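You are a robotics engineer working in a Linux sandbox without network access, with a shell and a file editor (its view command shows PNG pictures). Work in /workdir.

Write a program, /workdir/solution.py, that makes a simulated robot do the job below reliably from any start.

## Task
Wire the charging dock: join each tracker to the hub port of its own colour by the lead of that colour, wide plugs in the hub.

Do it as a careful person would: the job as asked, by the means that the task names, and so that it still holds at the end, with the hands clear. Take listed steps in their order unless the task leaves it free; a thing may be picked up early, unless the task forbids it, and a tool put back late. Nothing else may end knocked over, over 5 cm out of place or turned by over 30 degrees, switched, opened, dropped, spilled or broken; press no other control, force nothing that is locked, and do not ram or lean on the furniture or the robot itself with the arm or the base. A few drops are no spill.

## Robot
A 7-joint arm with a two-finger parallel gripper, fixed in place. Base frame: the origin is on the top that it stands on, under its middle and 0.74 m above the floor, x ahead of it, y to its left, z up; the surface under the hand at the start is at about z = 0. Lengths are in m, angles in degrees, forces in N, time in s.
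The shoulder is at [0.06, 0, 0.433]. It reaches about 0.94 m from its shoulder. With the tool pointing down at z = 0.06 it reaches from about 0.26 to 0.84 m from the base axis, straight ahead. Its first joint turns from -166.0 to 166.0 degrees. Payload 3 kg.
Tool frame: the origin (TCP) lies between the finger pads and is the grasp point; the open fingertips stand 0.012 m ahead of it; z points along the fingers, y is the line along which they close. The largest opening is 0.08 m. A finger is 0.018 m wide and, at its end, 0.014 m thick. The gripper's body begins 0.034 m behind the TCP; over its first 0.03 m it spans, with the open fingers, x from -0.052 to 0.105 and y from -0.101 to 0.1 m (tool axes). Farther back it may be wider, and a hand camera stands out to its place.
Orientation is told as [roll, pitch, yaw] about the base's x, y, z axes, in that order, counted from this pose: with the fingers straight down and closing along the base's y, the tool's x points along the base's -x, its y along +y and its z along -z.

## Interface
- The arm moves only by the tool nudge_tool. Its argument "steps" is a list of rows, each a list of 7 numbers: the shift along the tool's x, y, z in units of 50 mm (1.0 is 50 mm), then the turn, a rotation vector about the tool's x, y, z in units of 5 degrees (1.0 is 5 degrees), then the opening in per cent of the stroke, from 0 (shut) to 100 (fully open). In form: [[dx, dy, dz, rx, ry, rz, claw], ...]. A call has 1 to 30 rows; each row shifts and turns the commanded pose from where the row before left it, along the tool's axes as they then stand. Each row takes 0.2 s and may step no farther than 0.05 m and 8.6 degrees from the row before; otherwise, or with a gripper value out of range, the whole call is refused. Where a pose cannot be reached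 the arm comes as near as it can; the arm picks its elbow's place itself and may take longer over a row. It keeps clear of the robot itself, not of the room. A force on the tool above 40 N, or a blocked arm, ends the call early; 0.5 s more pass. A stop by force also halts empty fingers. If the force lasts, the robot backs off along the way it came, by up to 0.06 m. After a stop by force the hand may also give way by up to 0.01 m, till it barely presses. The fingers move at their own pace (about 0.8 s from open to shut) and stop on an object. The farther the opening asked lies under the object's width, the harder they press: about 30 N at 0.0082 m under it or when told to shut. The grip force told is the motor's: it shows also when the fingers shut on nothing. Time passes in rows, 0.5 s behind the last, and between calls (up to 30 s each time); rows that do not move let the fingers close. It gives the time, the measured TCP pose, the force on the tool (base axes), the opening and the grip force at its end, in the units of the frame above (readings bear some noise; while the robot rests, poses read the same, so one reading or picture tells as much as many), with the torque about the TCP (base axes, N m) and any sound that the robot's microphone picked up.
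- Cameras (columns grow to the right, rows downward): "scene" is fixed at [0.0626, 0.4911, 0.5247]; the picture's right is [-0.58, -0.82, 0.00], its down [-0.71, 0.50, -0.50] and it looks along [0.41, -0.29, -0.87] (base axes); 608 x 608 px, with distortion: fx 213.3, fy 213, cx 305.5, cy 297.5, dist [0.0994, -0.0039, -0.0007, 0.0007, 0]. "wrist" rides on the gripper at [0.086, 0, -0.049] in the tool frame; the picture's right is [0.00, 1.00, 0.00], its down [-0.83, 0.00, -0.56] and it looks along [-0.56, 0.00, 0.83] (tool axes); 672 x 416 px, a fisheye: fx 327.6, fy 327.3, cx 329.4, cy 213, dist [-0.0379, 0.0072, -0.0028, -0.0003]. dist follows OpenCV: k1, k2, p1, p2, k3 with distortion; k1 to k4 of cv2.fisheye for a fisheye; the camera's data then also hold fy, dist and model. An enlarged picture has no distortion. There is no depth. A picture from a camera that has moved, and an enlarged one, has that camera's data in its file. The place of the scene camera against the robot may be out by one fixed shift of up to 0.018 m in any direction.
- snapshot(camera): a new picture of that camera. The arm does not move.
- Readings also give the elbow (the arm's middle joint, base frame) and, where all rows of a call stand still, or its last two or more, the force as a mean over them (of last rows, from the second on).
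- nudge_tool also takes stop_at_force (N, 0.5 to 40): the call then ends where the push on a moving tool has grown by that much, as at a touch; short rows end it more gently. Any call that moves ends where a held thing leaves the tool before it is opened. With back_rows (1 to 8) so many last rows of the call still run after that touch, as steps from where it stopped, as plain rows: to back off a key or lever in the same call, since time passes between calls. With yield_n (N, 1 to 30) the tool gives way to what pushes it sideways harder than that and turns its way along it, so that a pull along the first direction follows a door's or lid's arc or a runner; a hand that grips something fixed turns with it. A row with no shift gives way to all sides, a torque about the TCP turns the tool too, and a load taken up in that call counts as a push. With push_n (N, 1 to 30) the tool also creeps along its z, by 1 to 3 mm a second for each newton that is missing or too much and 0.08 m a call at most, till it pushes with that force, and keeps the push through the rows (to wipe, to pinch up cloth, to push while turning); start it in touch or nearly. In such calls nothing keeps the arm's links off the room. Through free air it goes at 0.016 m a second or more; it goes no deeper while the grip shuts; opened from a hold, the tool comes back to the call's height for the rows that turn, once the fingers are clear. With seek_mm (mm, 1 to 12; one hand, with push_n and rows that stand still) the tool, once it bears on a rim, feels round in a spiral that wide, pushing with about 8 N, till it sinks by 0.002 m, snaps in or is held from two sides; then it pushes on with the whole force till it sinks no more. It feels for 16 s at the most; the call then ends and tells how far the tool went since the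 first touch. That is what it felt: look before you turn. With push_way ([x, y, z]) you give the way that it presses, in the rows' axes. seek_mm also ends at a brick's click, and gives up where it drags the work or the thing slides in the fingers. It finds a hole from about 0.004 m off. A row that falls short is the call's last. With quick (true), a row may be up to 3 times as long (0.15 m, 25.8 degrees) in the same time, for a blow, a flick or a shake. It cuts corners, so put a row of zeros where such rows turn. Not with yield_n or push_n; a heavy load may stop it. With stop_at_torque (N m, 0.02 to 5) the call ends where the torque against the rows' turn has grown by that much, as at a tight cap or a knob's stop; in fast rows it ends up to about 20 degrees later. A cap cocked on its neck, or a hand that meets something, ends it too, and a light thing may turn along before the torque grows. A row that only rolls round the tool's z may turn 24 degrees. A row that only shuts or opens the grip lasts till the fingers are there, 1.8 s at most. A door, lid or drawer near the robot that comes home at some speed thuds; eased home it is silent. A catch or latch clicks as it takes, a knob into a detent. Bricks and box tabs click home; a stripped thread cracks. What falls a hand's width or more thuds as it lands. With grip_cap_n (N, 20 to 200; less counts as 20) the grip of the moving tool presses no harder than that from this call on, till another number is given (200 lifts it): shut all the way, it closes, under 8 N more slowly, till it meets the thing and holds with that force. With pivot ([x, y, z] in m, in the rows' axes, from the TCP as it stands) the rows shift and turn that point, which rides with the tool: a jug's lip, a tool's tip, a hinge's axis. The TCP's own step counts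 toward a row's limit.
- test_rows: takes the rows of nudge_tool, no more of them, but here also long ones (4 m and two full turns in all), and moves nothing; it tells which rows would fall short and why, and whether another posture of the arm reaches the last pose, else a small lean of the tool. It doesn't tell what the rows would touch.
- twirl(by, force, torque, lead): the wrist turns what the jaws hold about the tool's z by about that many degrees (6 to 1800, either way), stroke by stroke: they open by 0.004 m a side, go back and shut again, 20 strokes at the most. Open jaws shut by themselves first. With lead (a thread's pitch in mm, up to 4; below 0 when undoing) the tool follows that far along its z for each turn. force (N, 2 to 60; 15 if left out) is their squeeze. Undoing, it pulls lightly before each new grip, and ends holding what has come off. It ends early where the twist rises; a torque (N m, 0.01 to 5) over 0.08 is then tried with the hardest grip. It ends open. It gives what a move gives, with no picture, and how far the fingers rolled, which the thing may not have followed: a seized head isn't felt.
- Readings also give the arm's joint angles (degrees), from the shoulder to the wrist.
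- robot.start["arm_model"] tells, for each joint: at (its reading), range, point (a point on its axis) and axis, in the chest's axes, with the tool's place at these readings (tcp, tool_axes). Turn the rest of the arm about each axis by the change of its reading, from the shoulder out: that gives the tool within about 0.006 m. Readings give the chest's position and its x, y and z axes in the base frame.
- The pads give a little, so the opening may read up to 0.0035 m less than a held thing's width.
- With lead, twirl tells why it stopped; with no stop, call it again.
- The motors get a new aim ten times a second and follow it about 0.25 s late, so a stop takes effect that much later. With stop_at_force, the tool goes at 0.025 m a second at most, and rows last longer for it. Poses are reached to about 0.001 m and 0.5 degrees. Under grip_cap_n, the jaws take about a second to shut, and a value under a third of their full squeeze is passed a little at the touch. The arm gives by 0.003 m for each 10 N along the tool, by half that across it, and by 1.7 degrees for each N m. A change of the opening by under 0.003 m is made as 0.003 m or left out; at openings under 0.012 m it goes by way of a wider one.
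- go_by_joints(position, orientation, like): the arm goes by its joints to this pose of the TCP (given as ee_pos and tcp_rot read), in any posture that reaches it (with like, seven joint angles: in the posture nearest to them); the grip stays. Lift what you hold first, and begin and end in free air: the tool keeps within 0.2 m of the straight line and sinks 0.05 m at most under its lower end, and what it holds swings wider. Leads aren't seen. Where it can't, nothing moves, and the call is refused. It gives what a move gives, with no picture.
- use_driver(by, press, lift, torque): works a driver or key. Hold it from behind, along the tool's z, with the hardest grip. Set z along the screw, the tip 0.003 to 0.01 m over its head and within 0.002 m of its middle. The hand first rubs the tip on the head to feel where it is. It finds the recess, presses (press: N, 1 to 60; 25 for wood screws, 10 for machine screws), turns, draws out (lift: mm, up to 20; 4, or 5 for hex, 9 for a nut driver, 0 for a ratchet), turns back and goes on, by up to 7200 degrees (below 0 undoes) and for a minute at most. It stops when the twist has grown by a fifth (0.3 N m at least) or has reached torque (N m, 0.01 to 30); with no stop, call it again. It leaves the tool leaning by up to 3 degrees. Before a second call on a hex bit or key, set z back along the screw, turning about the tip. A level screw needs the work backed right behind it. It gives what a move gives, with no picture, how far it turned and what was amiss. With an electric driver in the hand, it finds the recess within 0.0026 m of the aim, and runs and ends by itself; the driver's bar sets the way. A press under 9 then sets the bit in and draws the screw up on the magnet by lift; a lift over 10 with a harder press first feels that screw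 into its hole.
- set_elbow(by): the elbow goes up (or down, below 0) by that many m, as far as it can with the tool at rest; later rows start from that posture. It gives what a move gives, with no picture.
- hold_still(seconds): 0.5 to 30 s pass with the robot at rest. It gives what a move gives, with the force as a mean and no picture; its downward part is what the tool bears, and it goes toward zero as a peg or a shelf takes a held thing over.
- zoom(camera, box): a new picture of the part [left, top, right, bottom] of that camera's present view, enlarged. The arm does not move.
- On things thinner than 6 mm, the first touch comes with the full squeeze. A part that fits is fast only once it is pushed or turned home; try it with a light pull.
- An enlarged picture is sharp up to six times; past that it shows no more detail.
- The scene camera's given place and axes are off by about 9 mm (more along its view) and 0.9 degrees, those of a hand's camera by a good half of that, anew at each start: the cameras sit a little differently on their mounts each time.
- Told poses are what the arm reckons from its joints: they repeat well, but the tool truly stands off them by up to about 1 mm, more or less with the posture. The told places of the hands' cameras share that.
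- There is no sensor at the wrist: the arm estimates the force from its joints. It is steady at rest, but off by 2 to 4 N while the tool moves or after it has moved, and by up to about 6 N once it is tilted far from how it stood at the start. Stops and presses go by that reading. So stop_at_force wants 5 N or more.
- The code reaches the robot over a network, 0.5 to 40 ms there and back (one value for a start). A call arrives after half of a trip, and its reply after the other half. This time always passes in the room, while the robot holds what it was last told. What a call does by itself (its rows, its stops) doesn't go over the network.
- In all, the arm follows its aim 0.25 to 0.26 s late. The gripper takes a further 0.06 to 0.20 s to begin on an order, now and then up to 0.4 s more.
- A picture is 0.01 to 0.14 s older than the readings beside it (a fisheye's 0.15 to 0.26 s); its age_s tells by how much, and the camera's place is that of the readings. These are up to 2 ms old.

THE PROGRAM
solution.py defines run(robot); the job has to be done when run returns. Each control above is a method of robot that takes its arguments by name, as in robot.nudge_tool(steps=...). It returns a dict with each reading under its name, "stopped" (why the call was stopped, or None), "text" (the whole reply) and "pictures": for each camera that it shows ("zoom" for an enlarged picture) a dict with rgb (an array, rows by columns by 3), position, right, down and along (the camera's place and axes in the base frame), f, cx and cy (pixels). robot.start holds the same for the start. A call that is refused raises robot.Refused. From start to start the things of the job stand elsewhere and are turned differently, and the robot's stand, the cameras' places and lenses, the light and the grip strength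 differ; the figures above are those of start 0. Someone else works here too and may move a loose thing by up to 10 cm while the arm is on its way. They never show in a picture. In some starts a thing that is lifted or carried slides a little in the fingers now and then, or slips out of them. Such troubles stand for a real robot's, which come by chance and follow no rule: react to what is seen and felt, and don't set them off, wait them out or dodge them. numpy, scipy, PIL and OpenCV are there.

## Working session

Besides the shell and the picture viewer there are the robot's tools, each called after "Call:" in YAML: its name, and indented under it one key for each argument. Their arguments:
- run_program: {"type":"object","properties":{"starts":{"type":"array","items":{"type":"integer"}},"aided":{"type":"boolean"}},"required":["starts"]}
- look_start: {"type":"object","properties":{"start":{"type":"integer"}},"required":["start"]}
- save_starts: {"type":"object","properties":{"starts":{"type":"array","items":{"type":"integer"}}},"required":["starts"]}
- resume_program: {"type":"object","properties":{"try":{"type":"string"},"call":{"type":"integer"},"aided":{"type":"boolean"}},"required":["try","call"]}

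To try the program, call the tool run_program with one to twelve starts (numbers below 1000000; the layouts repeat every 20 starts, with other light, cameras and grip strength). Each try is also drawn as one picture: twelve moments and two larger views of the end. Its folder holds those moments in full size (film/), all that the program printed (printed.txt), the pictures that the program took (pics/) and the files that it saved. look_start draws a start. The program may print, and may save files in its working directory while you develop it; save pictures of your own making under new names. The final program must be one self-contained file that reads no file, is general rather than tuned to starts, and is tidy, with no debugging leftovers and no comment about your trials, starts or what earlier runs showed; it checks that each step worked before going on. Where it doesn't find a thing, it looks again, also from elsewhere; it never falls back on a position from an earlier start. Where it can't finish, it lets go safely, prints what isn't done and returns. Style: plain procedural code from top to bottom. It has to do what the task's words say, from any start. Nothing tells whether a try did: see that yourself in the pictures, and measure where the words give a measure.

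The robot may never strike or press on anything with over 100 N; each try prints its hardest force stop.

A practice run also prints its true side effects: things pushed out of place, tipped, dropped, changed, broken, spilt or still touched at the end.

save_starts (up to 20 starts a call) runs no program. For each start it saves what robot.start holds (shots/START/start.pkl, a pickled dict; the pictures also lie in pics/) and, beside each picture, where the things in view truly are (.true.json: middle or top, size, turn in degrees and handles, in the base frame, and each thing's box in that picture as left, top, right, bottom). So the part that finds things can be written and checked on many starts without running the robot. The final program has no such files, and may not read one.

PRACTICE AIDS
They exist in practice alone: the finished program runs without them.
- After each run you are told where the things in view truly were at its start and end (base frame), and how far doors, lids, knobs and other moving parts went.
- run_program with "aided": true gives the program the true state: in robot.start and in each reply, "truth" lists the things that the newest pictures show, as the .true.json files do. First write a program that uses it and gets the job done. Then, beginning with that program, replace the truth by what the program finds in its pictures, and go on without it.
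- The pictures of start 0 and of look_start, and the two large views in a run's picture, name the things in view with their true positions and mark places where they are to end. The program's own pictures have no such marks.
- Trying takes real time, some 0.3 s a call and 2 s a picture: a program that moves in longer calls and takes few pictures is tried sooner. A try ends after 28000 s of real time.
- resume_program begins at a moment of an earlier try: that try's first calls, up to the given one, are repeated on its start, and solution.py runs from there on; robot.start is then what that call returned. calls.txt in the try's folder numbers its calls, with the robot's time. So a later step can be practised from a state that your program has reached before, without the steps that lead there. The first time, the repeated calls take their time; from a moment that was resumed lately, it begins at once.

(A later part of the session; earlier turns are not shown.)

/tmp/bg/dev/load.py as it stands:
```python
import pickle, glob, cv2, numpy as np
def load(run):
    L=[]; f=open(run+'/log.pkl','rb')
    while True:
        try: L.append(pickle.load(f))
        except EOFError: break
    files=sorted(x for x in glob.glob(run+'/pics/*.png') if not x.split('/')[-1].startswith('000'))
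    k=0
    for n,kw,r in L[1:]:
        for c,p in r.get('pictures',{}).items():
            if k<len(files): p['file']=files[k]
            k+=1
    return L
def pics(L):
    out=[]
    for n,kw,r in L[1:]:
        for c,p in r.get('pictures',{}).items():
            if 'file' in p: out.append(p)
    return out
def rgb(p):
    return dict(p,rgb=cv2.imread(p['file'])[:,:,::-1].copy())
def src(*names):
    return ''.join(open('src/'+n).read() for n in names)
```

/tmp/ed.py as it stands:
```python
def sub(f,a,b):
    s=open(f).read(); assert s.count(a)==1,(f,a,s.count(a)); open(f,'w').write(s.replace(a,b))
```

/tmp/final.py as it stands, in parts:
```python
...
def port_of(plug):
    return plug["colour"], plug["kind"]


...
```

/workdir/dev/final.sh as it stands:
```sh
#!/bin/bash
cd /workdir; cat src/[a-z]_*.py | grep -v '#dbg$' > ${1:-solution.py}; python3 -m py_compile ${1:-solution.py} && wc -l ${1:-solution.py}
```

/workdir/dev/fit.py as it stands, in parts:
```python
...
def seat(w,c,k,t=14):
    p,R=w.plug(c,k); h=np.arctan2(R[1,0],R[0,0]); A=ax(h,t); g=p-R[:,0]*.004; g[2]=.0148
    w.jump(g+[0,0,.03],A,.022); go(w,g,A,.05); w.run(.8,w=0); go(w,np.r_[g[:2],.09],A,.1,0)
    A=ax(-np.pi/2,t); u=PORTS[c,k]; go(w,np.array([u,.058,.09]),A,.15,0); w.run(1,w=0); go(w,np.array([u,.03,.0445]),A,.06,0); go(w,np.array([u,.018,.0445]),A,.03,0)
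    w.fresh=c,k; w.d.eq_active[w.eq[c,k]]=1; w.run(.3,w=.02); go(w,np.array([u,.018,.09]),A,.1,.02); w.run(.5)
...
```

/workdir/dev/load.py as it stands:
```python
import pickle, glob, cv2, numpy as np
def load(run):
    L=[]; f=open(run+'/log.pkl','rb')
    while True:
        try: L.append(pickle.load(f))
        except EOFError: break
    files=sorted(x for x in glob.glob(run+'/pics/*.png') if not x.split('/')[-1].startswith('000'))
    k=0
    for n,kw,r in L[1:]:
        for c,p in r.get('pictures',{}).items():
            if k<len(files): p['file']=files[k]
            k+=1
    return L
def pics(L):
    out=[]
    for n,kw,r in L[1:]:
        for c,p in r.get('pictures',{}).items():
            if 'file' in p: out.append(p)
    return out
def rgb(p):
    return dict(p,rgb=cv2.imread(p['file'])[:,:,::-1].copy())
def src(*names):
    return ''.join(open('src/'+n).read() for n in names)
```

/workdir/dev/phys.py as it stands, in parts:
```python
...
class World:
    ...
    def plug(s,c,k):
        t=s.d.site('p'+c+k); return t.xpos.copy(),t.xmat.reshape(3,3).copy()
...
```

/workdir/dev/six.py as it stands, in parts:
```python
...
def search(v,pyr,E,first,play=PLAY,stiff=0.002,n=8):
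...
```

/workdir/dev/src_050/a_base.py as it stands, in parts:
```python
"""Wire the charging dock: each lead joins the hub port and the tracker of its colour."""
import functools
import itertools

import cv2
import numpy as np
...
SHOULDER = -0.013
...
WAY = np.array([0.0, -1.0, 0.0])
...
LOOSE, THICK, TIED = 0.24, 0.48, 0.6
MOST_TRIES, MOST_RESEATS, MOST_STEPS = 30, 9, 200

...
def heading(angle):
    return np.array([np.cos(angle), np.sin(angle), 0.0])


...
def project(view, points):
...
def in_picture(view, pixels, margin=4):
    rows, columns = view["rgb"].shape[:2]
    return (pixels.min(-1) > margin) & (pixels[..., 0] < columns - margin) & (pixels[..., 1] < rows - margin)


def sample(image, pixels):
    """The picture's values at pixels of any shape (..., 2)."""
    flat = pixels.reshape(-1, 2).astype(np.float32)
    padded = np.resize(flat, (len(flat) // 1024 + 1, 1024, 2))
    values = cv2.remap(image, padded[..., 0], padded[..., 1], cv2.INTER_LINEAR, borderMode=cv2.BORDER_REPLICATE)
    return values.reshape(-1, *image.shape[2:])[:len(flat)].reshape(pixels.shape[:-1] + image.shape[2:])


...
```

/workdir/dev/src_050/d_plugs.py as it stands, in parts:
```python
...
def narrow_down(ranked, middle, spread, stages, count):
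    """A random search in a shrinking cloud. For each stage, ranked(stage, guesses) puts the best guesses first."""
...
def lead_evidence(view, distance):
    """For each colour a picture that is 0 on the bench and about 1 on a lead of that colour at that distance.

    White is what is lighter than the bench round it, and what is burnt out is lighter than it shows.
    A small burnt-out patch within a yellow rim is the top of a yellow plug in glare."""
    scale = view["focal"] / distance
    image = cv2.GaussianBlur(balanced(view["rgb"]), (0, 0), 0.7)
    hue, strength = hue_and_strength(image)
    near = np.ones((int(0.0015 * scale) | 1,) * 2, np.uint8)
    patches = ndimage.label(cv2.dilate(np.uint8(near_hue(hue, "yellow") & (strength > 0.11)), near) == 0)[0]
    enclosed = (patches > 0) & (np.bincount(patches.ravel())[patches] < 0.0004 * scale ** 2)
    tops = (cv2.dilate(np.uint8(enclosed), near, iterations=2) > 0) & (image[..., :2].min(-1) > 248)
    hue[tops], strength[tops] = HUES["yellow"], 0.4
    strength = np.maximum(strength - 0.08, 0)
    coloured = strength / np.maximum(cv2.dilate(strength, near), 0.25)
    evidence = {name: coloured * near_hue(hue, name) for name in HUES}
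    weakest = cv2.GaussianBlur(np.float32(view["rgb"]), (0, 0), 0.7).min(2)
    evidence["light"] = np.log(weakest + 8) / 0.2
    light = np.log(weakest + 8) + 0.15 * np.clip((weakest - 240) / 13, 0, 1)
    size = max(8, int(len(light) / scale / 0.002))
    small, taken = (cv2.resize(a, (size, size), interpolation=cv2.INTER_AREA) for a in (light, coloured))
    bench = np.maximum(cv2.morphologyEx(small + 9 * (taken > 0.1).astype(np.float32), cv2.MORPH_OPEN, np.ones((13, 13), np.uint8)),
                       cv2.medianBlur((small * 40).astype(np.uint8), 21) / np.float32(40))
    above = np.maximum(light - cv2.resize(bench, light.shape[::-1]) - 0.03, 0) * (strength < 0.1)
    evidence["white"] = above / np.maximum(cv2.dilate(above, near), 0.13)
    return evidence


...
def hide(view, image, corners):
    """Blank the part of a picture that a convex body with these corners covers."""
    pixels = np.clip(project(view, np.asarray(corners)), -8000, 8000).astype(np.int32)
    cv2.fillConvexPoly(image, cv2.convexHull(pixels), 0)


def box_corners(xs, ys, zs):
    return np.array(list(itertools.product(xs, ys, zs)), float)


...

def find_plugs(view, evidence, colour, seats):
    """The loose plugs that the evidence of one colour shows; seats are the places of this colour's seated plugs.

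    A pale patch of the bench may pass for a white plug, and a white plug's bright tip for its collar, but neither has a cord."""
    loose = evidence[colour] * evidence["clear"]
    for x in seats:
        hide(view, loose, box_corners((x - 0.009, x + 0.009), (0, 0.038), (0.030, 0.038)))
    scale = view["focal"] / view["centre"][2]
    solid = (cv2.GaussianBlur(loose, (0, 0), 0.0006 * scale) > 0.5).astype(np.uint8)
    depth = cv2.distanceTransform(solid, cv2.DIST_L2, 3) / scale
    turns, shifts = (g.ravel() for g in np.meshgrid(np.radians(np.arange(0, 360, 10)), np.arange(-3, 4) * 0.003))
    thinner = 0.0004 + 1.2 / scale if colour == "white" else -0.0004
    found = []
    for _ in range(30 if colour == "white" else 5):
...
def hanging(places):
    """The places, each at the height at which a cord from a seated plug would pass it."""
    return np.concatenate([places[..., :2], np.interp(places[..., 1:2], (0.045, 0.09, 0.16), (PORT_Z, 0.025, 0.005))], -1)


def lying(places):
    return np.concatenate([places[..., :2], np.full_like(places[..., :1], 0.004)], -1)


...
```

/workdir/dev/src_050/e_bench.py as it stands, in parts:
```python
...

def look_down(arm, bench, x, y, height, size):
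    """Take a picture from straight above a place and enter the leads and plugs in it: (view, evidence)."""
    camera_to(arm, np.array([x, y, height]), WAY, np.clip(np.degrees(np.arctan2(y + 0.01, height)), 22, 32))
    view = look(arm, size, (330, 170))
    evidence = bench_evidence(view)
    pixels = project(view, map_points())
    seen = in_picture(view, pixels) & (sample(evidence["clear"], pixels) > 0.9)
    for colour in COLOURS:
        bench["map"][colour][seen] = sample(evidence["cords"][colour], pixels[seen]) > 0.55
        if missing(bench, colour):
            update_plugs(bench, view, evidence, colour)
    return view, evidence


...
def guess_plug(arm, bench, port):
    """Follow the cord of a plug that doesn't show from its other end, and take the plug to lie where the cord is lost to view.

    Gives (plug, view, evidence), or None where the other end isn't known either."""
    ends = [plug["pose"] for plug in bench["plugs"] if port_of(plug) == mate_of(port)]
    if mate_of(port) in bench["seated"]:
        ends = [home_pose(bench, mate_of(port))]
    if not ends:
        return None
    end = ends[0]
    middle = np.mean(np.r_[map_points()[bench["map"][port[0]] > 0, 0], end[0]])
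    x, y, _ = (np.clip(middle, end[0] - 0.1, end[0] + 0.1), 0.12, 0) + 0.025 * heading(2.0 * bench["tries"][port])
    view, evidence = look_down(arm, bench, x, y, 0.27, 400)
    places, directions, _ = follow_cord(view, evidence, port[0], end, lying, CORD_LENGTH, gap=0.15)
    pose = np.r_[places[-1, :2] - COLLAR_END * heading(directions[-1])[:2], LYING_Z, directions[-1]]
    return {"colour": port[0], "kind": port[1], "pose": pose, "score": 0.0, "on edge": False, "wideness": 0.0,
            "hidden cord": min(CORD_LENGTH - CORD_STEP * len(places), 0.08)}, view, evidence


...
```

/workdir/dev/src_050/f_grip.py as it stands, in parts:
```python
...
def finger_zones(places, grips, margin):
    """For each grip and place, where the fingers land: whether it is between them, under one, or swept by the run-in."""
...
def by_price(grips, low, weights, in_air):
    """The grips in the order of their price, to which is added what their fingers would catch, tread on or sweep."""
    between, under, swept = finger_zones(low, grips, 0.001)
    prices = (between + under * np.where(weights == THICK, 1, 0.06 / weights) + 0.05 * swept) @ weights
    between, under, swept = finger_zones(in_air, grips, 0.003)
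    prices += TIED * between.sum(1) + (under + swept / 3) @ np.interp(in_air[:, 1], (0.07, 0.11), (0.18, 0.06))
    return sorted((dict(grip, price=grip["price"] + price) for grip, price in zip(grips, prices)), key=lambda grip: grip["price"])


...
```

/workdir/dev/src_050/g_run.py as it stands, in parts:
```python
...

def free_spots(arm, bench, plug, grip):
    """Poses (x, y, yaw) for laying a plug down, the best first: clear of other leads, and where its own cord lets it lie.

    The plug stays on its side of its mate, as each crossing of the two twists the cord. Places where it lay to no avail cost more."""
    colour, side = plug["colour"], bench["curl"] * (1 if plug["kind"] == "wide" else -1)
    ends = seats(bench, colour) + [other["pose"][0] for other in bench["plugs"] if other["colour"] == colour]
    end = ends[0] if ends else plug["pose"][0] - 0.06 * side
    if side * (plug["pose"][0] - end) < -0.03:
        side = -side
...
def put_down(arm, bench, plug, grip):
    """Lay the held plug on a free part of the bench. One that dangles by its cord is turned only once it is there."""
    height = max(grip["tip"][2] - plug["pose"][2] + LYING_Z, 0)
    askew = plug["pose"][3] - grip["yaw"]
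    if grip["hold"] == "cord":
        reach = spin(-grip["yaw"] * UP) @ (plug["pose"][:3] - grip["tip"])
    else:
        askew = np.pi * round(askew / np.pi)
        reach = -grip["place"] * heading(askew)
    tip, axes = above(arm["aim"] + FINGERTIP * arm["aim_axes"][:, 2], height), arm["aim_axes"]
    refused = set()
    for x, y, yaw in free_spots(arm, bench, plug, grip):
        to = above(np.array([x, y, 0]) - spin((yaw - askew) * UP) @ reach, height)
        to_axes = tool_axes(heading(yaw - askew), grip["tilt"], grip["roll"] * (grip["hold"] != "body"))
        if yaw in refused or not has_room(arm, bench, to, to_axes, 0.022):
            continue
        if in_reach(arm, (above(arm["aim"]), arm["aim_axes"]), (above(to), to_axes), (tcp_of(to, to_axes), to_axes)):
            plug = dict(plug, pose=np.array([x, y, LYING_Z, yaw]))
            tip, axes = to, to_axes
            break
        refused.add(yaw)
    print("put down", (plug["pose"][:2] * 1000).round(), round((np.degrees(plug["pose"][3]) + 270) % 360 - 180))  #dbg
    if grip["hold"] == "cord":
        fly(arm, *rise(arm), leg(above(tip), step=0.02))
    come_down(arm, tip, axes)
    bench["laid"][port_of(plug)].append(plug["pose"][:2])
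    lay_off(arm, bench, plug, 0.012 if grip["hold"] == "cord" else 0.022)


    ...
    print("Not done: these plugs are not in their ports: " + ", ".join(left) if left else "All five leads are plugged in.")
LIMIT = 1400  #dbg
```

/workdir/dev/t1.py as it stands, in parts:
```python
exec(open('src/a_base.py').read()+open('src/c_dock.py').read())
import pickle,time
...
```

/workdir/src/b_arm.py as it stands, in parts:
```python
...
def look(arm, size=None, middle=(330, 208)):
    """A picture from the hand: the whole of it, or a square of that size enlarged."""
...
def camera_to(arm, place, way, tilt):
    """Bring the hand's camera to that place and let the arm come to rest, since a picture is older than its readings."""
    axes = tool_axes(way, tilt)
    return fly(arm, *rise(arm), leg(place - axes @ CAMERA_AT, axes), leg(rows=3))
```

Call:
run_program:
  starts: [264,352]

```text
start 264: the program ran to its end; ended at 13 s after 30 calls; force stops 0; side effects: none; picture: runs/051_start264/film.png
truly, at the start (base frame, m): red lead middle [0.579, 0.437, 0.002]; wide red plug middle [0.579, 0.333, 0.005], turned 163.0 degrees; narrow red plug middle [0.522, 0.352, 0.005], turned 163.0 degrees; yellow lead middle [0.419, 0.416, 0.004]; wide yellow plug middle [0.467, 0.322, 0.005], turned -168.0 degrees; narrow yellow plug middle [0.408, 0.316, 0.005], turned -172.0 degrees; green lead middle [0.355, 0.471, 0.004]; wide green plug middle [0.347, 0.373, 0.005], turned 155.0 degrees; narrow green plug middle [0.292, 0.385, 0.005], turned 160.0 degrees; blue lead middle [0.236, 0.417, 0.002]; wide blue plug middle [0.274, 0.32, 0.005], turned -176.0 degrees; narrow blue plug middle [0.214, 0.317, 0.005], turned -176.0 degrees; white lead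 middle [0.136, 0.4, 0.002]; wide white plug middle [0.132, 0.296, 0.005], turned 161.0 degrees; narrow white plug middle [0.076, 0.317, 0.005], turned 161.0 degrees
truly, at the end (base frame, m): red lead middle [0.579, 0.437, 0.002]; wide red plug middle [0.579, 0.333, 0.005], turned 163.0 degrees; narrow red plug middle [0.522, 0.352, 0.005], turned 163.0 degrees; yellow lead middle [0.419, 0.416, 0.004]; wide yellow plug middle [0.467, 0.322, 0.005], turned -168.0 degrees; narrow yellow plug middle [0.408, 0.316, 0.005], turned -172.0 degrees; green lead middle [0.355, 0.471, 0.004]; wide green plug middle [0.347, 0.373, 0.005], turned 155.0 degrees; narrow green plug middle [0.292, 0.385, 0.005], turned 160.0 degrees; blue lead middle [0.236, 0.417, 0.002]; wide blue plug middle [0.274, 0.32, 0.005], turned -176.0 degrees; narrow blue plug middle [0.214, 0.317, 0.005], turned -176.0 degrees; white lead middle [0.136, 0.4, 0.002]; wide white plug middle [0.132, 0.296, 0.005], turned 161.0 degrees; narrow white plug middle [0.076, 0.317, 0.005], turned 161.0 degrees
All 0 0.14 0.27 (None, [254.0, 254.0, 243.0], [203.0, 209.0, 198.0], 195) (416, [211.0, 212.0, 195.0], [166.0, 169.0, 161.0], 166) (330, [250.0, 252.0, 238.0], [199.0, 203.0, 192.0], 203) (200, [211.0, 212.0, 201.0], [168.0, 171.0, 163.0], 179)
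All -0.07 0.12 0.27 (None, [255.0, 255.0, 254.0], [196.0, 200.0, 194.0], 194) (416, [255.0, 255.0, 252.0], [174.0, 178.0, 173.0], 188) (330, [243.0, 246.0, 229.0], [158.0, 162.0, 156.0], 179) (200, [238.0, 239.0, 224.0], [158.0, 163.0, 157.0], 181)
All 0 0.1 0.27 (None, [252.0, 250.0, 233.0], [186.0, 190.0, 179.0], 189) (416, [212.0, 214.0, 198.0], [158.0, 160.0, 152.0], 172) (330, [209.0, 209.0, 199.0], [155.0, 159.0, 150.0], 169) (200, [218.0, 218.0, 206.0], [161.0, 165.0, 156.0], 188)
All 0 0.1 0.21 (None, [244.0, 242.0, 222.0], [171.0, 175.0, 165.0], 194) (416, [201.0, 202.0, 184.0], [138.0, 141.0, 133.0], 163) (330, [203.0, 203.0, 187.0], [140.0, 142.0, 135.0], 168) (200, [207.0, 209.0, 194.0], [142.0, 146.0, 138.0], 167)
All 0 0.05 0.21 (None, [204.0, 206.0, 192.0], [169.0, 173.0, 163.0], 187) (416, [185.0, 187.0, 176.0], [152.0, 155.0, 148.0], 176) (330, [180.0, 182.0, 172.0], [148.0, 152.0, 143.0], 181) (200, [180.0, 182.0, 169.0], [148.0, 151.0, 144.0], 174)
All 0.0 0.2 0.21 (None, [186.0, 189.0, 177.0], [169.0, 174.0, 164.0], 148) (416, [229.0, 232.0, 213.0], [208.0, 213.0, 202.0], 184) (330, [226.0, 230.0, 212.0], [206.0, 211.0, 200.0], 186) (200, [236.0, 239.0, 223.0], [215.0, 220.0, 208.0], 210)
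real s 22 cpu 1.3

start 352: the program ran to its end; ended at 13 s after 30 calls; force stops 0; side effects: none; picture: runs/051_start352/film.png
truly, at the start (base frame, m): red lead middle [0.545, 0.437, 0.003]; wide red plug middle [0.608, 0.361, 0.005], turned -162.0 degrees; narrow red plug middle [0.555, 0.328, 0.005], turned -163.0 degrees; yellow lead middle [0.497, 0.455, 0.003]; wide yellow plug middle [0.496, 0.351, 0.005], turned 166.0 degrees; narrow yellow plug middle [0.441, 0.369, 0.005], turned 162.0 degrees; green lead middle [0.393, 0.397, 0.002]; wide green plug middle [0.415, 0.296, 0.005], turned 176.0 degrees; narrow green plug middle [0.356, 0.301, 0.005], turned 176.0 degrees; blue lead middle [0.225, 0.413, 0.002]; wide blue plug middle [0.253, 0.313, 0.005], turned 178.0 degrees; narrow blue plug middle [0.193, 0.316, 0.005], turned 178.0 degrees; white lead middle [0.104, 0.513, 0.002]; wide white plug middle [0.162, 0.426, 0.005], turned -163.0 degrees; narrow white plug middle [0.104, 0.41, 0.005], turned -163.0 degrees; cooler middle [-0.059, 0.443, 0.053], turned -180.0 degrees
truly, at the end (base frame, m): red lead middle [0.545, 0.437, 0.003]; wide red plug middle [0.608, 0.361, 0.005], turned -162.0 degrees; narrow red plug middle [0.555, 0.328, 0.005], turned -163.0 degrees; yellow lead middle [0.497, 0.455, 0.003]; wide yellow plug middle [0.496, 0.351, 0.005], turned 166.0 degrees; narrow yellow plug middle [0.441, 0.369, 0.005], turned 162.0 degrees; green lead middle [0.393, 0.397, 0.002]; wide green plug middle [0.415, 0.296, 0.005], turned 176.0 degrees; narrow green plug middle [0.356, 0.301, 0.005], turned 176.0 degrees; blue lead middle [0.225, 0.413, 0.002]; wide blue plug middle [0.253, 0.313, 0.005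], turned 178.0 degrees; narrow blue plug middle [0.193, 0.316, 0.005], turned 178.0 degrees; white lead middle [0.104, 0.513, 0.002]; wide white plug middle [0.162, 0.426, 0.005], turned -163.0 degrees; narrow white plug middle [0.104, 0.41, 0.005], turned -163.0 degrees; cooler middle [-0.059, 0.443, 0.053], turned -180.0 degrees
All 0 0.14 0.27 (None, [206.0, 213.0, 210.0], [162.0, 167.0, 166.0], 160) (416, [226.0, 232.0, 229.0], [178.0, 183.0, 182.0], 183) (330, [206.0, 213.0, 209.0], [161.0, 165.0, 164.0], 166) (200, [216.0, 222.0, 220.0], [170.0, 173.0, 172.0], 185)
All -0.07 0.12 0.27 (None, [254.0, 255.0, 254.0], [170.0, 176.0, 182.0], 180) (416, [216.0, 221.0, 218.0], [134.0, 141.0, 146.0], 156) (330, [227.0, 232.0, 230.0], [142.0, 149.0, 153.0], 164) (200, [212.0, 218.0, 217.0], [135.0, 143.0, 144.0], 168)
All 0 0.1 0.27 (None, [199.0, 206.0, 202.0], [142.0, 147.0, 146.0], 160) (416, [194.0, 201.0, 199.0], [141.0, 147.0, 146.0], 172) (330, [171.0, 176.0, 174.0], [122.0, 128.0, 127.0], 144) (200, [189.0, 193.0, 192.0], [134.0, 139.0, 139.0], 171)
All 0 0.1 0.21 (None, [198.0, 205.0, 202.0], [132.0, 138.0, 138.0], 164) (416, [167.0, 173.0, 170.0], [110.0, 114.0, 114.0], 142) (330, [194.0, 199.0, 197.0], [128.0, 133.0, 133.0], 159) (200, [203.0, 206.0, 206.0], [132.0, 137.0, 135.0], 171)
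All 0 0.05 0.21 (None, [185.0, 195.0, 189.0], [146.0, 152.0, 152.0], 177) (416, [167.0, 173.0, 170.0], [125.0, 131.0, 131.0], 160) (330, [165.0, 169.0, 168.0], [125.0, 128.0, 129.0], 157) (200, [159.0, 162.0, 161.0], [120.0, 124.0, 123.0], 159)
All 0.0 0.2 0.21 (None, [163.0, 168.0, 165.0], [151.0, 156.0, 154.0], 128) (416, [222.0, 228.0, 225.0], [205.0, 212.0, 209.0], 178) (330, [211.0, 217.0, 214.0], [195.0, 201.0, 199.0], 167) (200, [232.0, 238.0, 235.0], [213.0, 220.0, 218.0], 210)
real s 22 cpu 1.3
```

```bash
cd /workdir && python3 - <<'E'
import sys,glob; sys.path.insert(0,'dev')
from load import *
for r in ('049_start264','049_start352'):
    L=load('runs/'+r); m=[]
    for f,kw,q in L[1:]:
        if f=='zoom': im=rgb(q['pictures']['zoom'])['rgb']; m.append((int(im.mean()),round(float((im.min(2)>245).mean()),2)))
    print(r,[m[i:i+3] for i in range(0,len(m),3)])
for run in sorted(glob.glob('runs/050_start*'))+sorted(glob.glob('runs/047_start*')):
    L=load(run); b=[]
    for f,kw,q in L[15:]:
        if f=='zoom' and kw['box'][2]-kw['box'][0]>300: im=rgb(q['pictures']['zoom'])['rgb']; b.append((im[:560].min(2)>245).mean())
    print(run,len(b),np.percentile(b,[10,25,50,75,90,100]).round(2))
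E
```

```text
049_start264 [[(170, 0.04), (155, 0.02), (160, 0.02)], [(194, 0.29), (200, 0.35), (186, 0.19)], [(205, 0.32), (201, 0.27), (197, 0.24)], [(184, 0.13), (185, 0.15), (195, 0.21)], [(207, 0.29), (210, 0.36), (202, 0.19)], [(169, 0.03), (167, 0.03), (167, 0.03)], [(187, 0.2), (191, 0.25), (199, 0.34)], [(199, 0.26), (203, 0.28), (197, 0.24)], [(193, 0.19), (184, 0.14), (189, 0.17)], [(204, 0.21), (201, 0.18), (194, 0.12)]]
049_start352 [[(150, 0.03), (159, 0.03), (153, 0.03)], [(175, 0.14), (158, 0.01), (157, 0.01)], [(190, 0.16), (189, 0.16), (190, 0.17)], [(155, 0.03), (178, 0.06), (176, 0.05)], [(187, 0.06), (184, 0.03), (173, 0.02)], [(150, 0.03), (143, 0.03), (152, 0.03)], [(168, 0.08), (179, 0.16), (169, 0.08)], [(189, 0.16), (186, 0.14), (172, 0.03)], [(171, 0.03), (177, 0.06), (177, 0.06)], [(180, 0.02), (174, 0.02), (178, 0.02)]]
runs/050_start264 176 [0.08 0.12 0.16 0.22 0.28 0.42]
runs/050_start400 60 [0.   0.   0.   0.   0.01 0.02]
runs/050_start401 28 [0.   0.   0.   0.01 0.02 0.03]
runs/050_start402 31 [0.01 0.03 0.08 0.11 0.15 0.34]
runs/050_start404 86 [0.   0.   0.   0.01 0.02 0.03]
runs/050_start405 27 [0.   0.   0.   0.   0.01 0.01]
runs/050_start408 37 [0.   0.   0.   0.01 0.01 0.02]
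runs/050_start413 38 [0.   0.   0.   0.01 0.02 0.04]
runs/050_start414 31 [0.   0.   0.   0.   0.   0.01]
runs/050_start416 33 [0.   0.   0.01 0.01 0.02 0.03]
runs/050_start417 43 [0.   0.   0.   0.   0.01 0.02]
runs/050_start418 31 [0.   0.   0.   0.01 0.01 0.04]
runs/047_start264 193 [0.1  0.15 0.2  0.26 0.31 0.5 ]
runs/047_start330 75 [0.   0.   0.01 0.02 0.02 0.04]
runs/047_start342 36 [0.   0.   0.   0.   0.01 0.01]
runs/047_start351 35 [0.   0.   0.   0.   0.   0.03]
runs/047_start352 55 [0.   0.01 0.02 0.1  0.13 0.22]
runs/047_start356 32 [0.   0.   0.01 0.01 0.03 0.04]
runs/047_start360 45 [0.   0.   0.01 0.01 0.02 0.03]
runs/047_start363 38 [0.   0.   0.01 0.01 0.02 0.03]
runs/047_start369 44 [0.   0.   0.   0.01 0.01 0.02]
runs/047_start370 37 [0.   0.   0.02 0.03 0.03 0.13]
runs/047_start377 42 [0.   0.   0.   0.02 0.02 0.04]
runs/047_start378 34 [0.   0.   0.   0.   0.01 0.02]
```

```bash
cd /workdir && python3 - <<'E'
import glob,re,numpy as np
R=[]
for f in sorted(glob.glob('runs/0[345][0-9]_start*/trace.txt')):
    if int(f[5:8])<35: continue
    L=open(f).read().split('\n')
    for i,l in enumerate(L):
        if l.startswith('grip cord'):
            tilt=int(re.search(r'tilt (\d+)',l)[1]); rest=L[i+1:i+14]
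            ar=[x for x in rest if x.startswith('arch')]
            if not ar: continue
            sc=float(ar[0].split()[1]); dz=float(re.findall(r'\[(.*?)\]',ar[0])[0].split()[2])
            rest=rest[rest.index(ar[0])+1:]
            calls=[x for x in rest if re.match(r'\s+#\d+ \d',x)]
            if len(calls)<3: continue
            z=float(re.search(r'\[(.*?)\]',calls[1])[1].split(',')[2]); w=float(re.search(r' w (\S+)',calls[2])[1])
            tip=z-0.012*np.cos(np.radians(tilt))-0.009*np.sin(np.radians(tilt))
            if sc>.4 and dz>8: continue
            R.append((tip*1000,0.0004<w<0.003,w))
R=np.array(R)
for a,b in ((-9,.8),(.8,1.5),(1.5,2.5),(2.5,3.5),(3.5,5),(5,99)):
    m=(R[:,0]>=a)&(R[:,0]<b); print(a,b,m.sum(),R[m,1].sum(),(R[m,2]<=.0004).sum())
E
```

```text
-9 0.8 64 64.0 0
0.8 1.5 14 14.0 0
1.5 2.5 6 6.0 0
2.5 3.5 21 7.0 14
3.5 5 11 4.0 6
5 99 2 0.0 0
```

```bash
cd /workdir && python3 - <<'E'
import sys; sys.path.insert(0,'/tmp')
from ed import sub
sub('src/f_grip.py','''    """The grips in the order of their price, to which is added what their fingers would catch, tread on or sweep."""
    between, under, swept = finger_zones(low, grips, 0.001)
    prices = (between + under * np.where(weights == THICK, 1, 0.06 / weights) + 0.05 * swept) @ weights
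''','''    """The grips in the order of their price, to which is added what their fingers would catch, tread on or sweep.

    Treading matters most in a grip on a cord, as fingers that stand on one cord close above the next."""
    between, under, swept = finger_zones(low, grips, 0.001)
    treading = np.array([[0.13 if grip["hold"] == "cord" else 0.06] for grip in grips])
    prices = (between + under * np.where(weights == THICK, 1, treading / weights) + 0.05 * swept) @ weights
''')
sub('src/e_bench.py','''def look_down(arm, bench, x, y, height, size):
    """Take a picture from straight above a place and enter the leads and plugs in it: (view, evidence)."""
    camera_to(arm, np.array([x, y, height]), WAY, np.clip(np.degrees(np.arctan2(y + 0.01, height)), 22, 32))
    view = look(arm, size, (330, 170))
''','''def burnt_share(view):
    return (view["rgb"].min(2) > 245).mean()


def look_down(arm, bench, x, y, height, size):
    """Take a picture from straight above a place, again where it is burnt out, and enter the leads and plugs in it: (view, evidence)."""
    camera_to(arm, np.array([x, y, height]), WAY, np.clip(np.degrees(np.arctan2(y + 0.01, height)), 22, 32))
    view = look(arm, size, (330, 170))
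    for _ in range(2):
        if burnt_share(view) > 0.08:
            view = min(view, look(arm, size, (330, 170)), key=burnt_share)
''')
sub('src/e_bench.py','''0.12, 0) + 0.025 * heading(2.0 * bench["tries"][port])''','''0.12, 0) + (0.05, 0.025, 0) * heading(2.0 * bench["tries"][port])''')
sub('src/a_base.py','MOST_TRIES, MOST_RESEATS, MOST_STEPS = 30, 9, 200','MOST_TRIES, MOST_RESEATS, MOST_STEPS = 40, 9, 240')
sub('src/g_run.py','LIMIT = 1400','LIMIT = 1600')
E
python3 /tmp/r.py runs/050_start264 656 | head -5; dev/tr.sh runs/050_start400 | grep -v " seat " | cut -c1-170 | sed -n '/===== blue narrow/,$p' | head -120
```

```text
656 white narrow grip cord at -56 tilt 7 turn 0 roll 0 open 12 run-in 0 out [53. 28.] price 7.27 refused 0
    cord 56 None 7 570 7.27 between 0 under 23 air 0 1
    cord 56 None 20 570 7.4 between 0 under 23 air 0 1
    cord 64 None 7 565 7.45 between 0 under 23 air 0 2
    cord 60 None 7 565 7.52 between 0 under 24 air 0 2
#129 ===== blue narrow 0.91 [-215.    86.1] -53 False -0.32
#130 grip cord at -56 tilt 7 turn -9 roll 0 open 12 run-in 0 out [50. 33.] price 4.21 refused 0
#132 arch 0.94 [-1. -0.  7.]
#137 put down [-125.   60.] -52
#146 ===== blue narrow 0.65 [-122.9   13.9] -38 True -0.05
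#147 grip cord at -36 tilt 7 turn 13 roll 0 open 12 run-in 0 out [35. 49.] price 3.91 refused 0
#149 arch 0.92 [-3.  3. 33.]
#154 put down [-20. 120.] -34
#163 ===== blue narrow 0.8 [-54.3 121.7] 132 False -0.23
#164 grip body at 0 tilt 25 turn 20 roll 0 open 27 run-in 0 out [0. 0.] price 1.16 refused 0
#167 take failed 0.5 0.0126
#170 pat 9.7
#173 ===== blue narrow 0.59 [-48.4 123.9] 144 False -0.07
#174 grip body at 1 tilt 35 turn 10 roll 0 open 22 run-in 0 out [0. 0.] price 1.46 refused 0
#177 take failed 0.4 0.0141
#180 pat 11.0
#183 ===== blue narrow 0.63 [-41.1 123.8] 150 False 0.06
#184 grip body at 0 tilt 14 turn -10 roll 0 open 22 run-in 0 out [0. 0.] price 2.47 refused 0
#187 take failed 1.0 0.0141
#190 pat 9.8
#193 ===== red narrow 0.91 [187.8 115.5] -22 False -0.35
#194 grip body at 0 tilt 14 turn 0 roll 0 open 18 run-in 0 out [0. 0.] price 0.00 refused 0
#199 in hand narrow 0.66 [ 0.3 -1.2  0.  -6.6  0.  -0.1] 0.67 [  0.3  -1.2   0.4  -6.  -20.8   0. ]
#201 press True True 0.0115 [1.2, 15.4, -3.0]
#208 ===== red wide 0.93 [239.5  85.6] 35 False 0.31
#209 grip collar at -23 tilt 7 turn 0 roll 0 open 12 run-in -2 out [0. 0.] price 0.50 refused 0
#217 in hand wide 0.72 [ 0.6  1.3  0.  48.7  0.  -2.6] 0.81 [ 0.6  0.5  1.  37.7 54.9 10.2]
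#219 press True False 0.0048 [2.2, 0.2, 2.1]
#225 ===== white wide 0.67 [-235.   54.] 6 False 0.28
#226 grip cord at -16 tilt 7 turn 0 roll 0 open 12 run-in 0 out [-6. 60.] price 3.61 refused 0
#228 arch 0.96 [-0. -0.  5.]
#233 put down [-155.   60.] 34
#240 ===== white wide 0.92 [-158.    63.3] 25 False 0.29
#241 grip collar at -23 tilt 7 turn 0 roll 0 open 12 run-in -2 out [0. 0.] price 0.56 refused 0
#248 in hand wide 0.58 [ -0.    2.5   0.   -8.6   0.  -16.5] 0.75 [  0.1   0.1   2.  -12.5 -97.9  26.8]
#248 in hand narrow 0.33 [  2.1   1.4   0.  -14.7   0.  -30.5] 0.52 [  -0.7   -5.4    9.8   83.7  119.1 -171.8]
#250 press True True 0.0052 [0.4, 28.4, -0.8]
#259 ===== white narrow 0.79 [-185.1   67.8] -55 False -0.3
#260 grip body at -3 tilt 14 turn -10 roll 11 open 22 run-in 33 out [0. 0.] price 0.92 refused 0
#266 in hand narrow 0.6 [ -0.2  -1.3   0.  -28.8   0.   -0. ] 0.66 [ -0.1  -2.6   2.  -42.8  28.   -0.2]
#268 press True True 0.0111 [-1.1, 16.7, -0.6]
#275 ===== blue narrow 0.0 [-46.4 116.7] 145 False 0.0
#276 grip cord at -80 tilt 7 turn -119 roll 0 open 12 run-in 0 out [0. 0.] price 4.64 refused 0
#278 arch 0.84 [11.  4. 29.]
#285 ===== blue narrow 0.48 [-60.  124.7] 173 False -0.08
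#286 grip body at -3 tilt 25 turn -20 roll 0 open 27 run-in 34 out [ -3. -21.] price 3.63 refused 9
#292 put down [-110.  170.] -52
#299 ===== blue narrow 0.79 [-112.7  161.8] -56 True -0.27
#300 grip rolling at 1 tilt 16 turn 0 roll -16 open 13 run-in 0 out [0. 0.] price 1.75 refused 0
#304 take failed 5.4
#307 ===== blue narrow 0.89 [-117.2  171.1] -57 False -0.49
#308 grip body at 0 tilt 14 turn 0 roll 0 open 18 run-in 0 out [0. 0.] price 0.31 refused 0
#311 take failed 0.6 0.0126
#314 pat 9.5
#317 ===== blue narrow 0.88 [-116.   167.9] -56 False -0.48
#318 grip body at 1 tilt 35 turn -10 roll 0 open 22 run-in 0 out [0. 0.] price 1.53 refused 0
#323 in hand narrow 0.49 [-0.4 -6.3  0.  -6.6  0.   0.1] 0.54 [ -0.2  -6.7   1.6 -18.4 -46.8   0.8]
#325 press False True 0.0115 [-1.4, 21.0, -0.7]
#326 short 3.1
#329 press False False 0.0 [2.6, 2.3, -0.1]
#335 ===== blue narrow proud
#341 press False True 0.0052 [1.0, 33.5, 3.6]
#348 ===== blue narrow proud
#367 ===== blue narrow 0.69 [-110.6   25.6] 41 False -0.1
#368 grip body at 0 tilt 14 turn 0 roll -11 open 18 run-in 0 out [0. 0.] price 0.71 refused 0
#372 put down [-35. 170.] -52
#380 ===== blue narrow 0.76 [-94.4 193.6] -52 True -0.05
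#381 grip rolling at 1 tilt 16 turn 0 roll 16 open 13 run-in 0 out [0. 0.] price 3.46 refused 0
#386 take failed 8.7 0.0133
#390 ===== blue narrow 0.77 [-94.9 191.3] -49 True -0.05
#391 grip any at 20 tilt 30 turn 0 roll 0 open 15 run-in 0 out [0. 0.] price 3.74 refused 0
#395 put down [-65. 170.] -52
#403 ===== blue narrow 0.78 [-97.3 177.1] -35 True -0.05
#404 grip rolling at 1 tilt 16 turn 0 roll -16 open 13 run-in 0 out [0. 0.] price 2.08 refused 0
#411 in hand narrow 0.59 [  0.5  -1.3   0.  -25.7   0.    0. ] 0.69 [   0.4    0.1   -1.   -22.  -131.4    0.1]
#413 press False True 0.0111 [-2.5, 25.3, 1.3]
#414 short 4.4
#416 in hand narrow 0.58 [ 0.  -0.5  0.  -8.6  0.  -0. ] 0.68 [  -0.     1.2   -1.5   -2.4 -145.3   -0. ]
#418 seek snap -2.0 [0.0006, -0.0061, 0.0006]
#430 All five leads are plugged in.
```

```bash
cd /workdir && dev/final.sh && python3 - <<'E'
import ast,re
src=open('solution.py').read(); T=ast.parse(src)
loads={n.id for n in ast.walk(T) if isinstance(n,ast.Name) and isinstance(n.ctx,ast.Load)}
for n in T.body:
    if isinstance(n,ast.FunctionDef):
        if n.name not in loads: print('unused fn',n.name)
        l={m.id for m in ast.walk(n) if isinstance(m,ast.Name) and isinstance(m.ctx,ast.Load)}
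        s={m.id for m in ast.walk(n) if isinstance(m,ast.Name) and isinstance(m.ctx,ast.Store)}|{a.arg for a in n.args.args}
        if s-l-{'_'}: print('unused in',n.name,s-l-{'_'})
        tops={f.name for f in T.body if isinstance(f,ast.FunctionDef)}
        if s&tops: print('shadows',n.name,s&tops)
    elif isinstance(n,ast.Assign):
        for m in ast.walk(n):
            if isinstance(m,ast.Name) and isinstance(m.ctx,ast.Store) and m.id not in loads: print('unused const',m.id)
    elif isinstance(n,(ast.Import,ast.ImportFrom)):
        for a in n.names:
            if (a.asname or a.name) not in loads: print('unused import',a.name)
keys=set(re.findall(r'"([a-z_ -]+)"(?=:|\] =)',src))
for k in keys:
    if src.count('"%s"'%k)<2: print('key once',k)
print(max(map(len,src.split('\n'))),sum(len(l)>140 for l in src.split('\n')))
for i,l in enumerate(src.split('\n')):
    if len(l)>140: print(i+1,l)
E
grep -n -i -E "dbg|open\(|pickle|truth|trial|start [0-9]|earlier|run [0-9]" solution.py
```

```text
1822 solution.py
shadows lead_evidence {'above'}
shadows find_plugs {'seats'}
unused in free_spots {'arm'}
unused fn run
157 5
806     ends = [narrow_down(ranked, first, 0.1 * np.eye(len(play)), np.repeat(range(len(stacks)), 3), 30 * len(play)) for first in firsts[:count]]
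1120             hide(view, layer, box_corners((SHOULDER - 0.002 if name == colour else 0.011, 0.025), (-half, half), (-0.004, 0.004)) @ frame + plug["pose"][:3])
1123         low, high = (in_picture(view, pixels) & (sample(layer, pixels) > 0.55) for pixels in (project(view, level(places)) for level in (lying, hanging)))
1458     places = [(x, y) for x in np.arange(-0.26, 0.255, 0.015) for y in (0.06, 0.08, 0.10, 0.12, 0.145, 0.17) if -0.13 < side * (x - end) < 0.22]
1462         price += 0.6 * (tries > 1) * chance.random() + 6 * np.linalg.norm(plug["pose"][:2] - (x, y)) + 3 * abs(x - bench["ports"][port_of(plug)]) \
```

```bash
cd /workdir && python3 - <<'E'
import sys; sys.path.insert(0,'/tmp')
from ed import sub
sub('src/d_plugs.py','''    above = np.maximum(light - cv2.resize(bench, light.shape[::-1]) - 0.03, 0) * (strength < 0.1)
    evidence["white"] = above / np.maximum(cv2.dilate(above, near), 0.13)''','''    lighter = np.maximum(light - cv2.resize(bench, light.shape[::-1]) - 0.03, 0) * (strength < 0.1)
    evidence["white"] = lighter / np.maximum(cv2.dilate(lighter, near), 0.13)''')
sub('src/d_plugs.py','''def find_plugs(view, evidence, colour, seats):
    """The loose plugs that the evidence of one colour shows; seats are the places of this colour's seated plugs.''','''def find_plugs(view, evidence, colour, seated):
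    """The loose plugs that the evidence of one colour shows; seated holds the places of this colour's seated plugs.''')
sub('src/d_plugs.py','    for x in seats:','    for x in seated:')
sub('src/g_run.py','def free_spots(arm, bench, plug, grip):','def free_spots(bench, plug, grip):')
sub('src/g_run.py','in free_spots(arm, bench, plug, grip):','in free_spots(bench, plug, grip):')
sub('src/d_qheld.py','''    ends = [narrow_down(ranked, first, 0.1 * np.eye(len(play)), np.repeat(range(len(stacks)), 3), 30 * len(play)) for first in firsts[:count]]''','''    stages = np.repeat(range(len(stacks)), 3)
    ends = [narrow_down(ranked, first, 0.1 * np.eye(len(play)), stages, 30 * len(play)) for first in firsts[:count]]''')
sub('src/f_grip.py','''            hide(view, layer, box_corners((SHOULDER - 0.002 if name == colour else 0.011, 0.025), (-half, half), (-0.004, 0.004)) @ frame + plug["pose"][:3])''','''            rear = SHOULDER - 0.002 if name == colour else 0.011
            hide(view, layer, box_corners((rear, 0.025), (-half, half), (-0.004, 0.004)) @ frame + plug["pose"][:3])''')
sub('src/f_grip.py','''        low, high = (in_picture(view, pixels) & (sample(layer, pixels) > 0.55) for pixels in (project(view, level(places)) for level in (lying, hanging)))''','''        low, high = (in_picture(view, pixels) & (sample(layer, pixels) > 0.55)
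                     for pixels in (project(view, lying(places)), project(view, hanging(places))))''')
sub('src/g_run.py','''    places = [(x, y) for x in np.arange(-0.26, 0.255, 0.015) for y in (0.06, 0.08, 0.10, 0.12, 0.145, 0.17) if -0.13 < side * (x - end) < 0.22]''','''    places = [(x, y) for x in np.arange(-0.26, 0.255, 0.015) for y in (0.06, 0.08, 0.10, 0.12, 0.145, 0.17)
              if -0.13 < side * (x - end) < 0.22]''')
sub('src/g_run.py','''        price += 0.6 * (tries > 1) * chance.random() + 6 * np.linalg.norm(plug["pose"][:2] - (x, y)) + 3 * abs(x - bench["ports"][port_of(plug)]) \\
            + 3 * np.exp(-(gap / 0.04) ** 2) + np.interp(gap, (-0.13, 0.05), (5, 0))''','''        price += 6 * np.linalg.norm(plug["pose"][:2] - (x, y)) + 3 * abs(x - bench["ports"][port_of(plug)])
        price += 3 * np.exp(-(gap / 0.04) ** 2) + np.interp(gap, (-0.13, 0.05), (5, 0)) + 0.6 * (tries > 1) * chance.random()''')
sub('src/a_base.py','''"""Wire the charging dock: each lead joins the hub port and the tracker of its colour."""''','''"""Wire the charging dock: each lead joins the hub port and the tracker of its colour.

The hand's camera is calibrated on the hub's labels, which also gives the dock's frame and the ports' colours. Then, plug by plug:
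look from above, choose a grip that spares the other leads, measure the plug in the hand, press it home, and look at its seat.
A plug that can't be gripped for its port is first moved to a free place. At the end every seat is looked at once more."""''')
E
cp -r src dev/src_052; dev/mk.sh
```

```text
1891 solution.py
```

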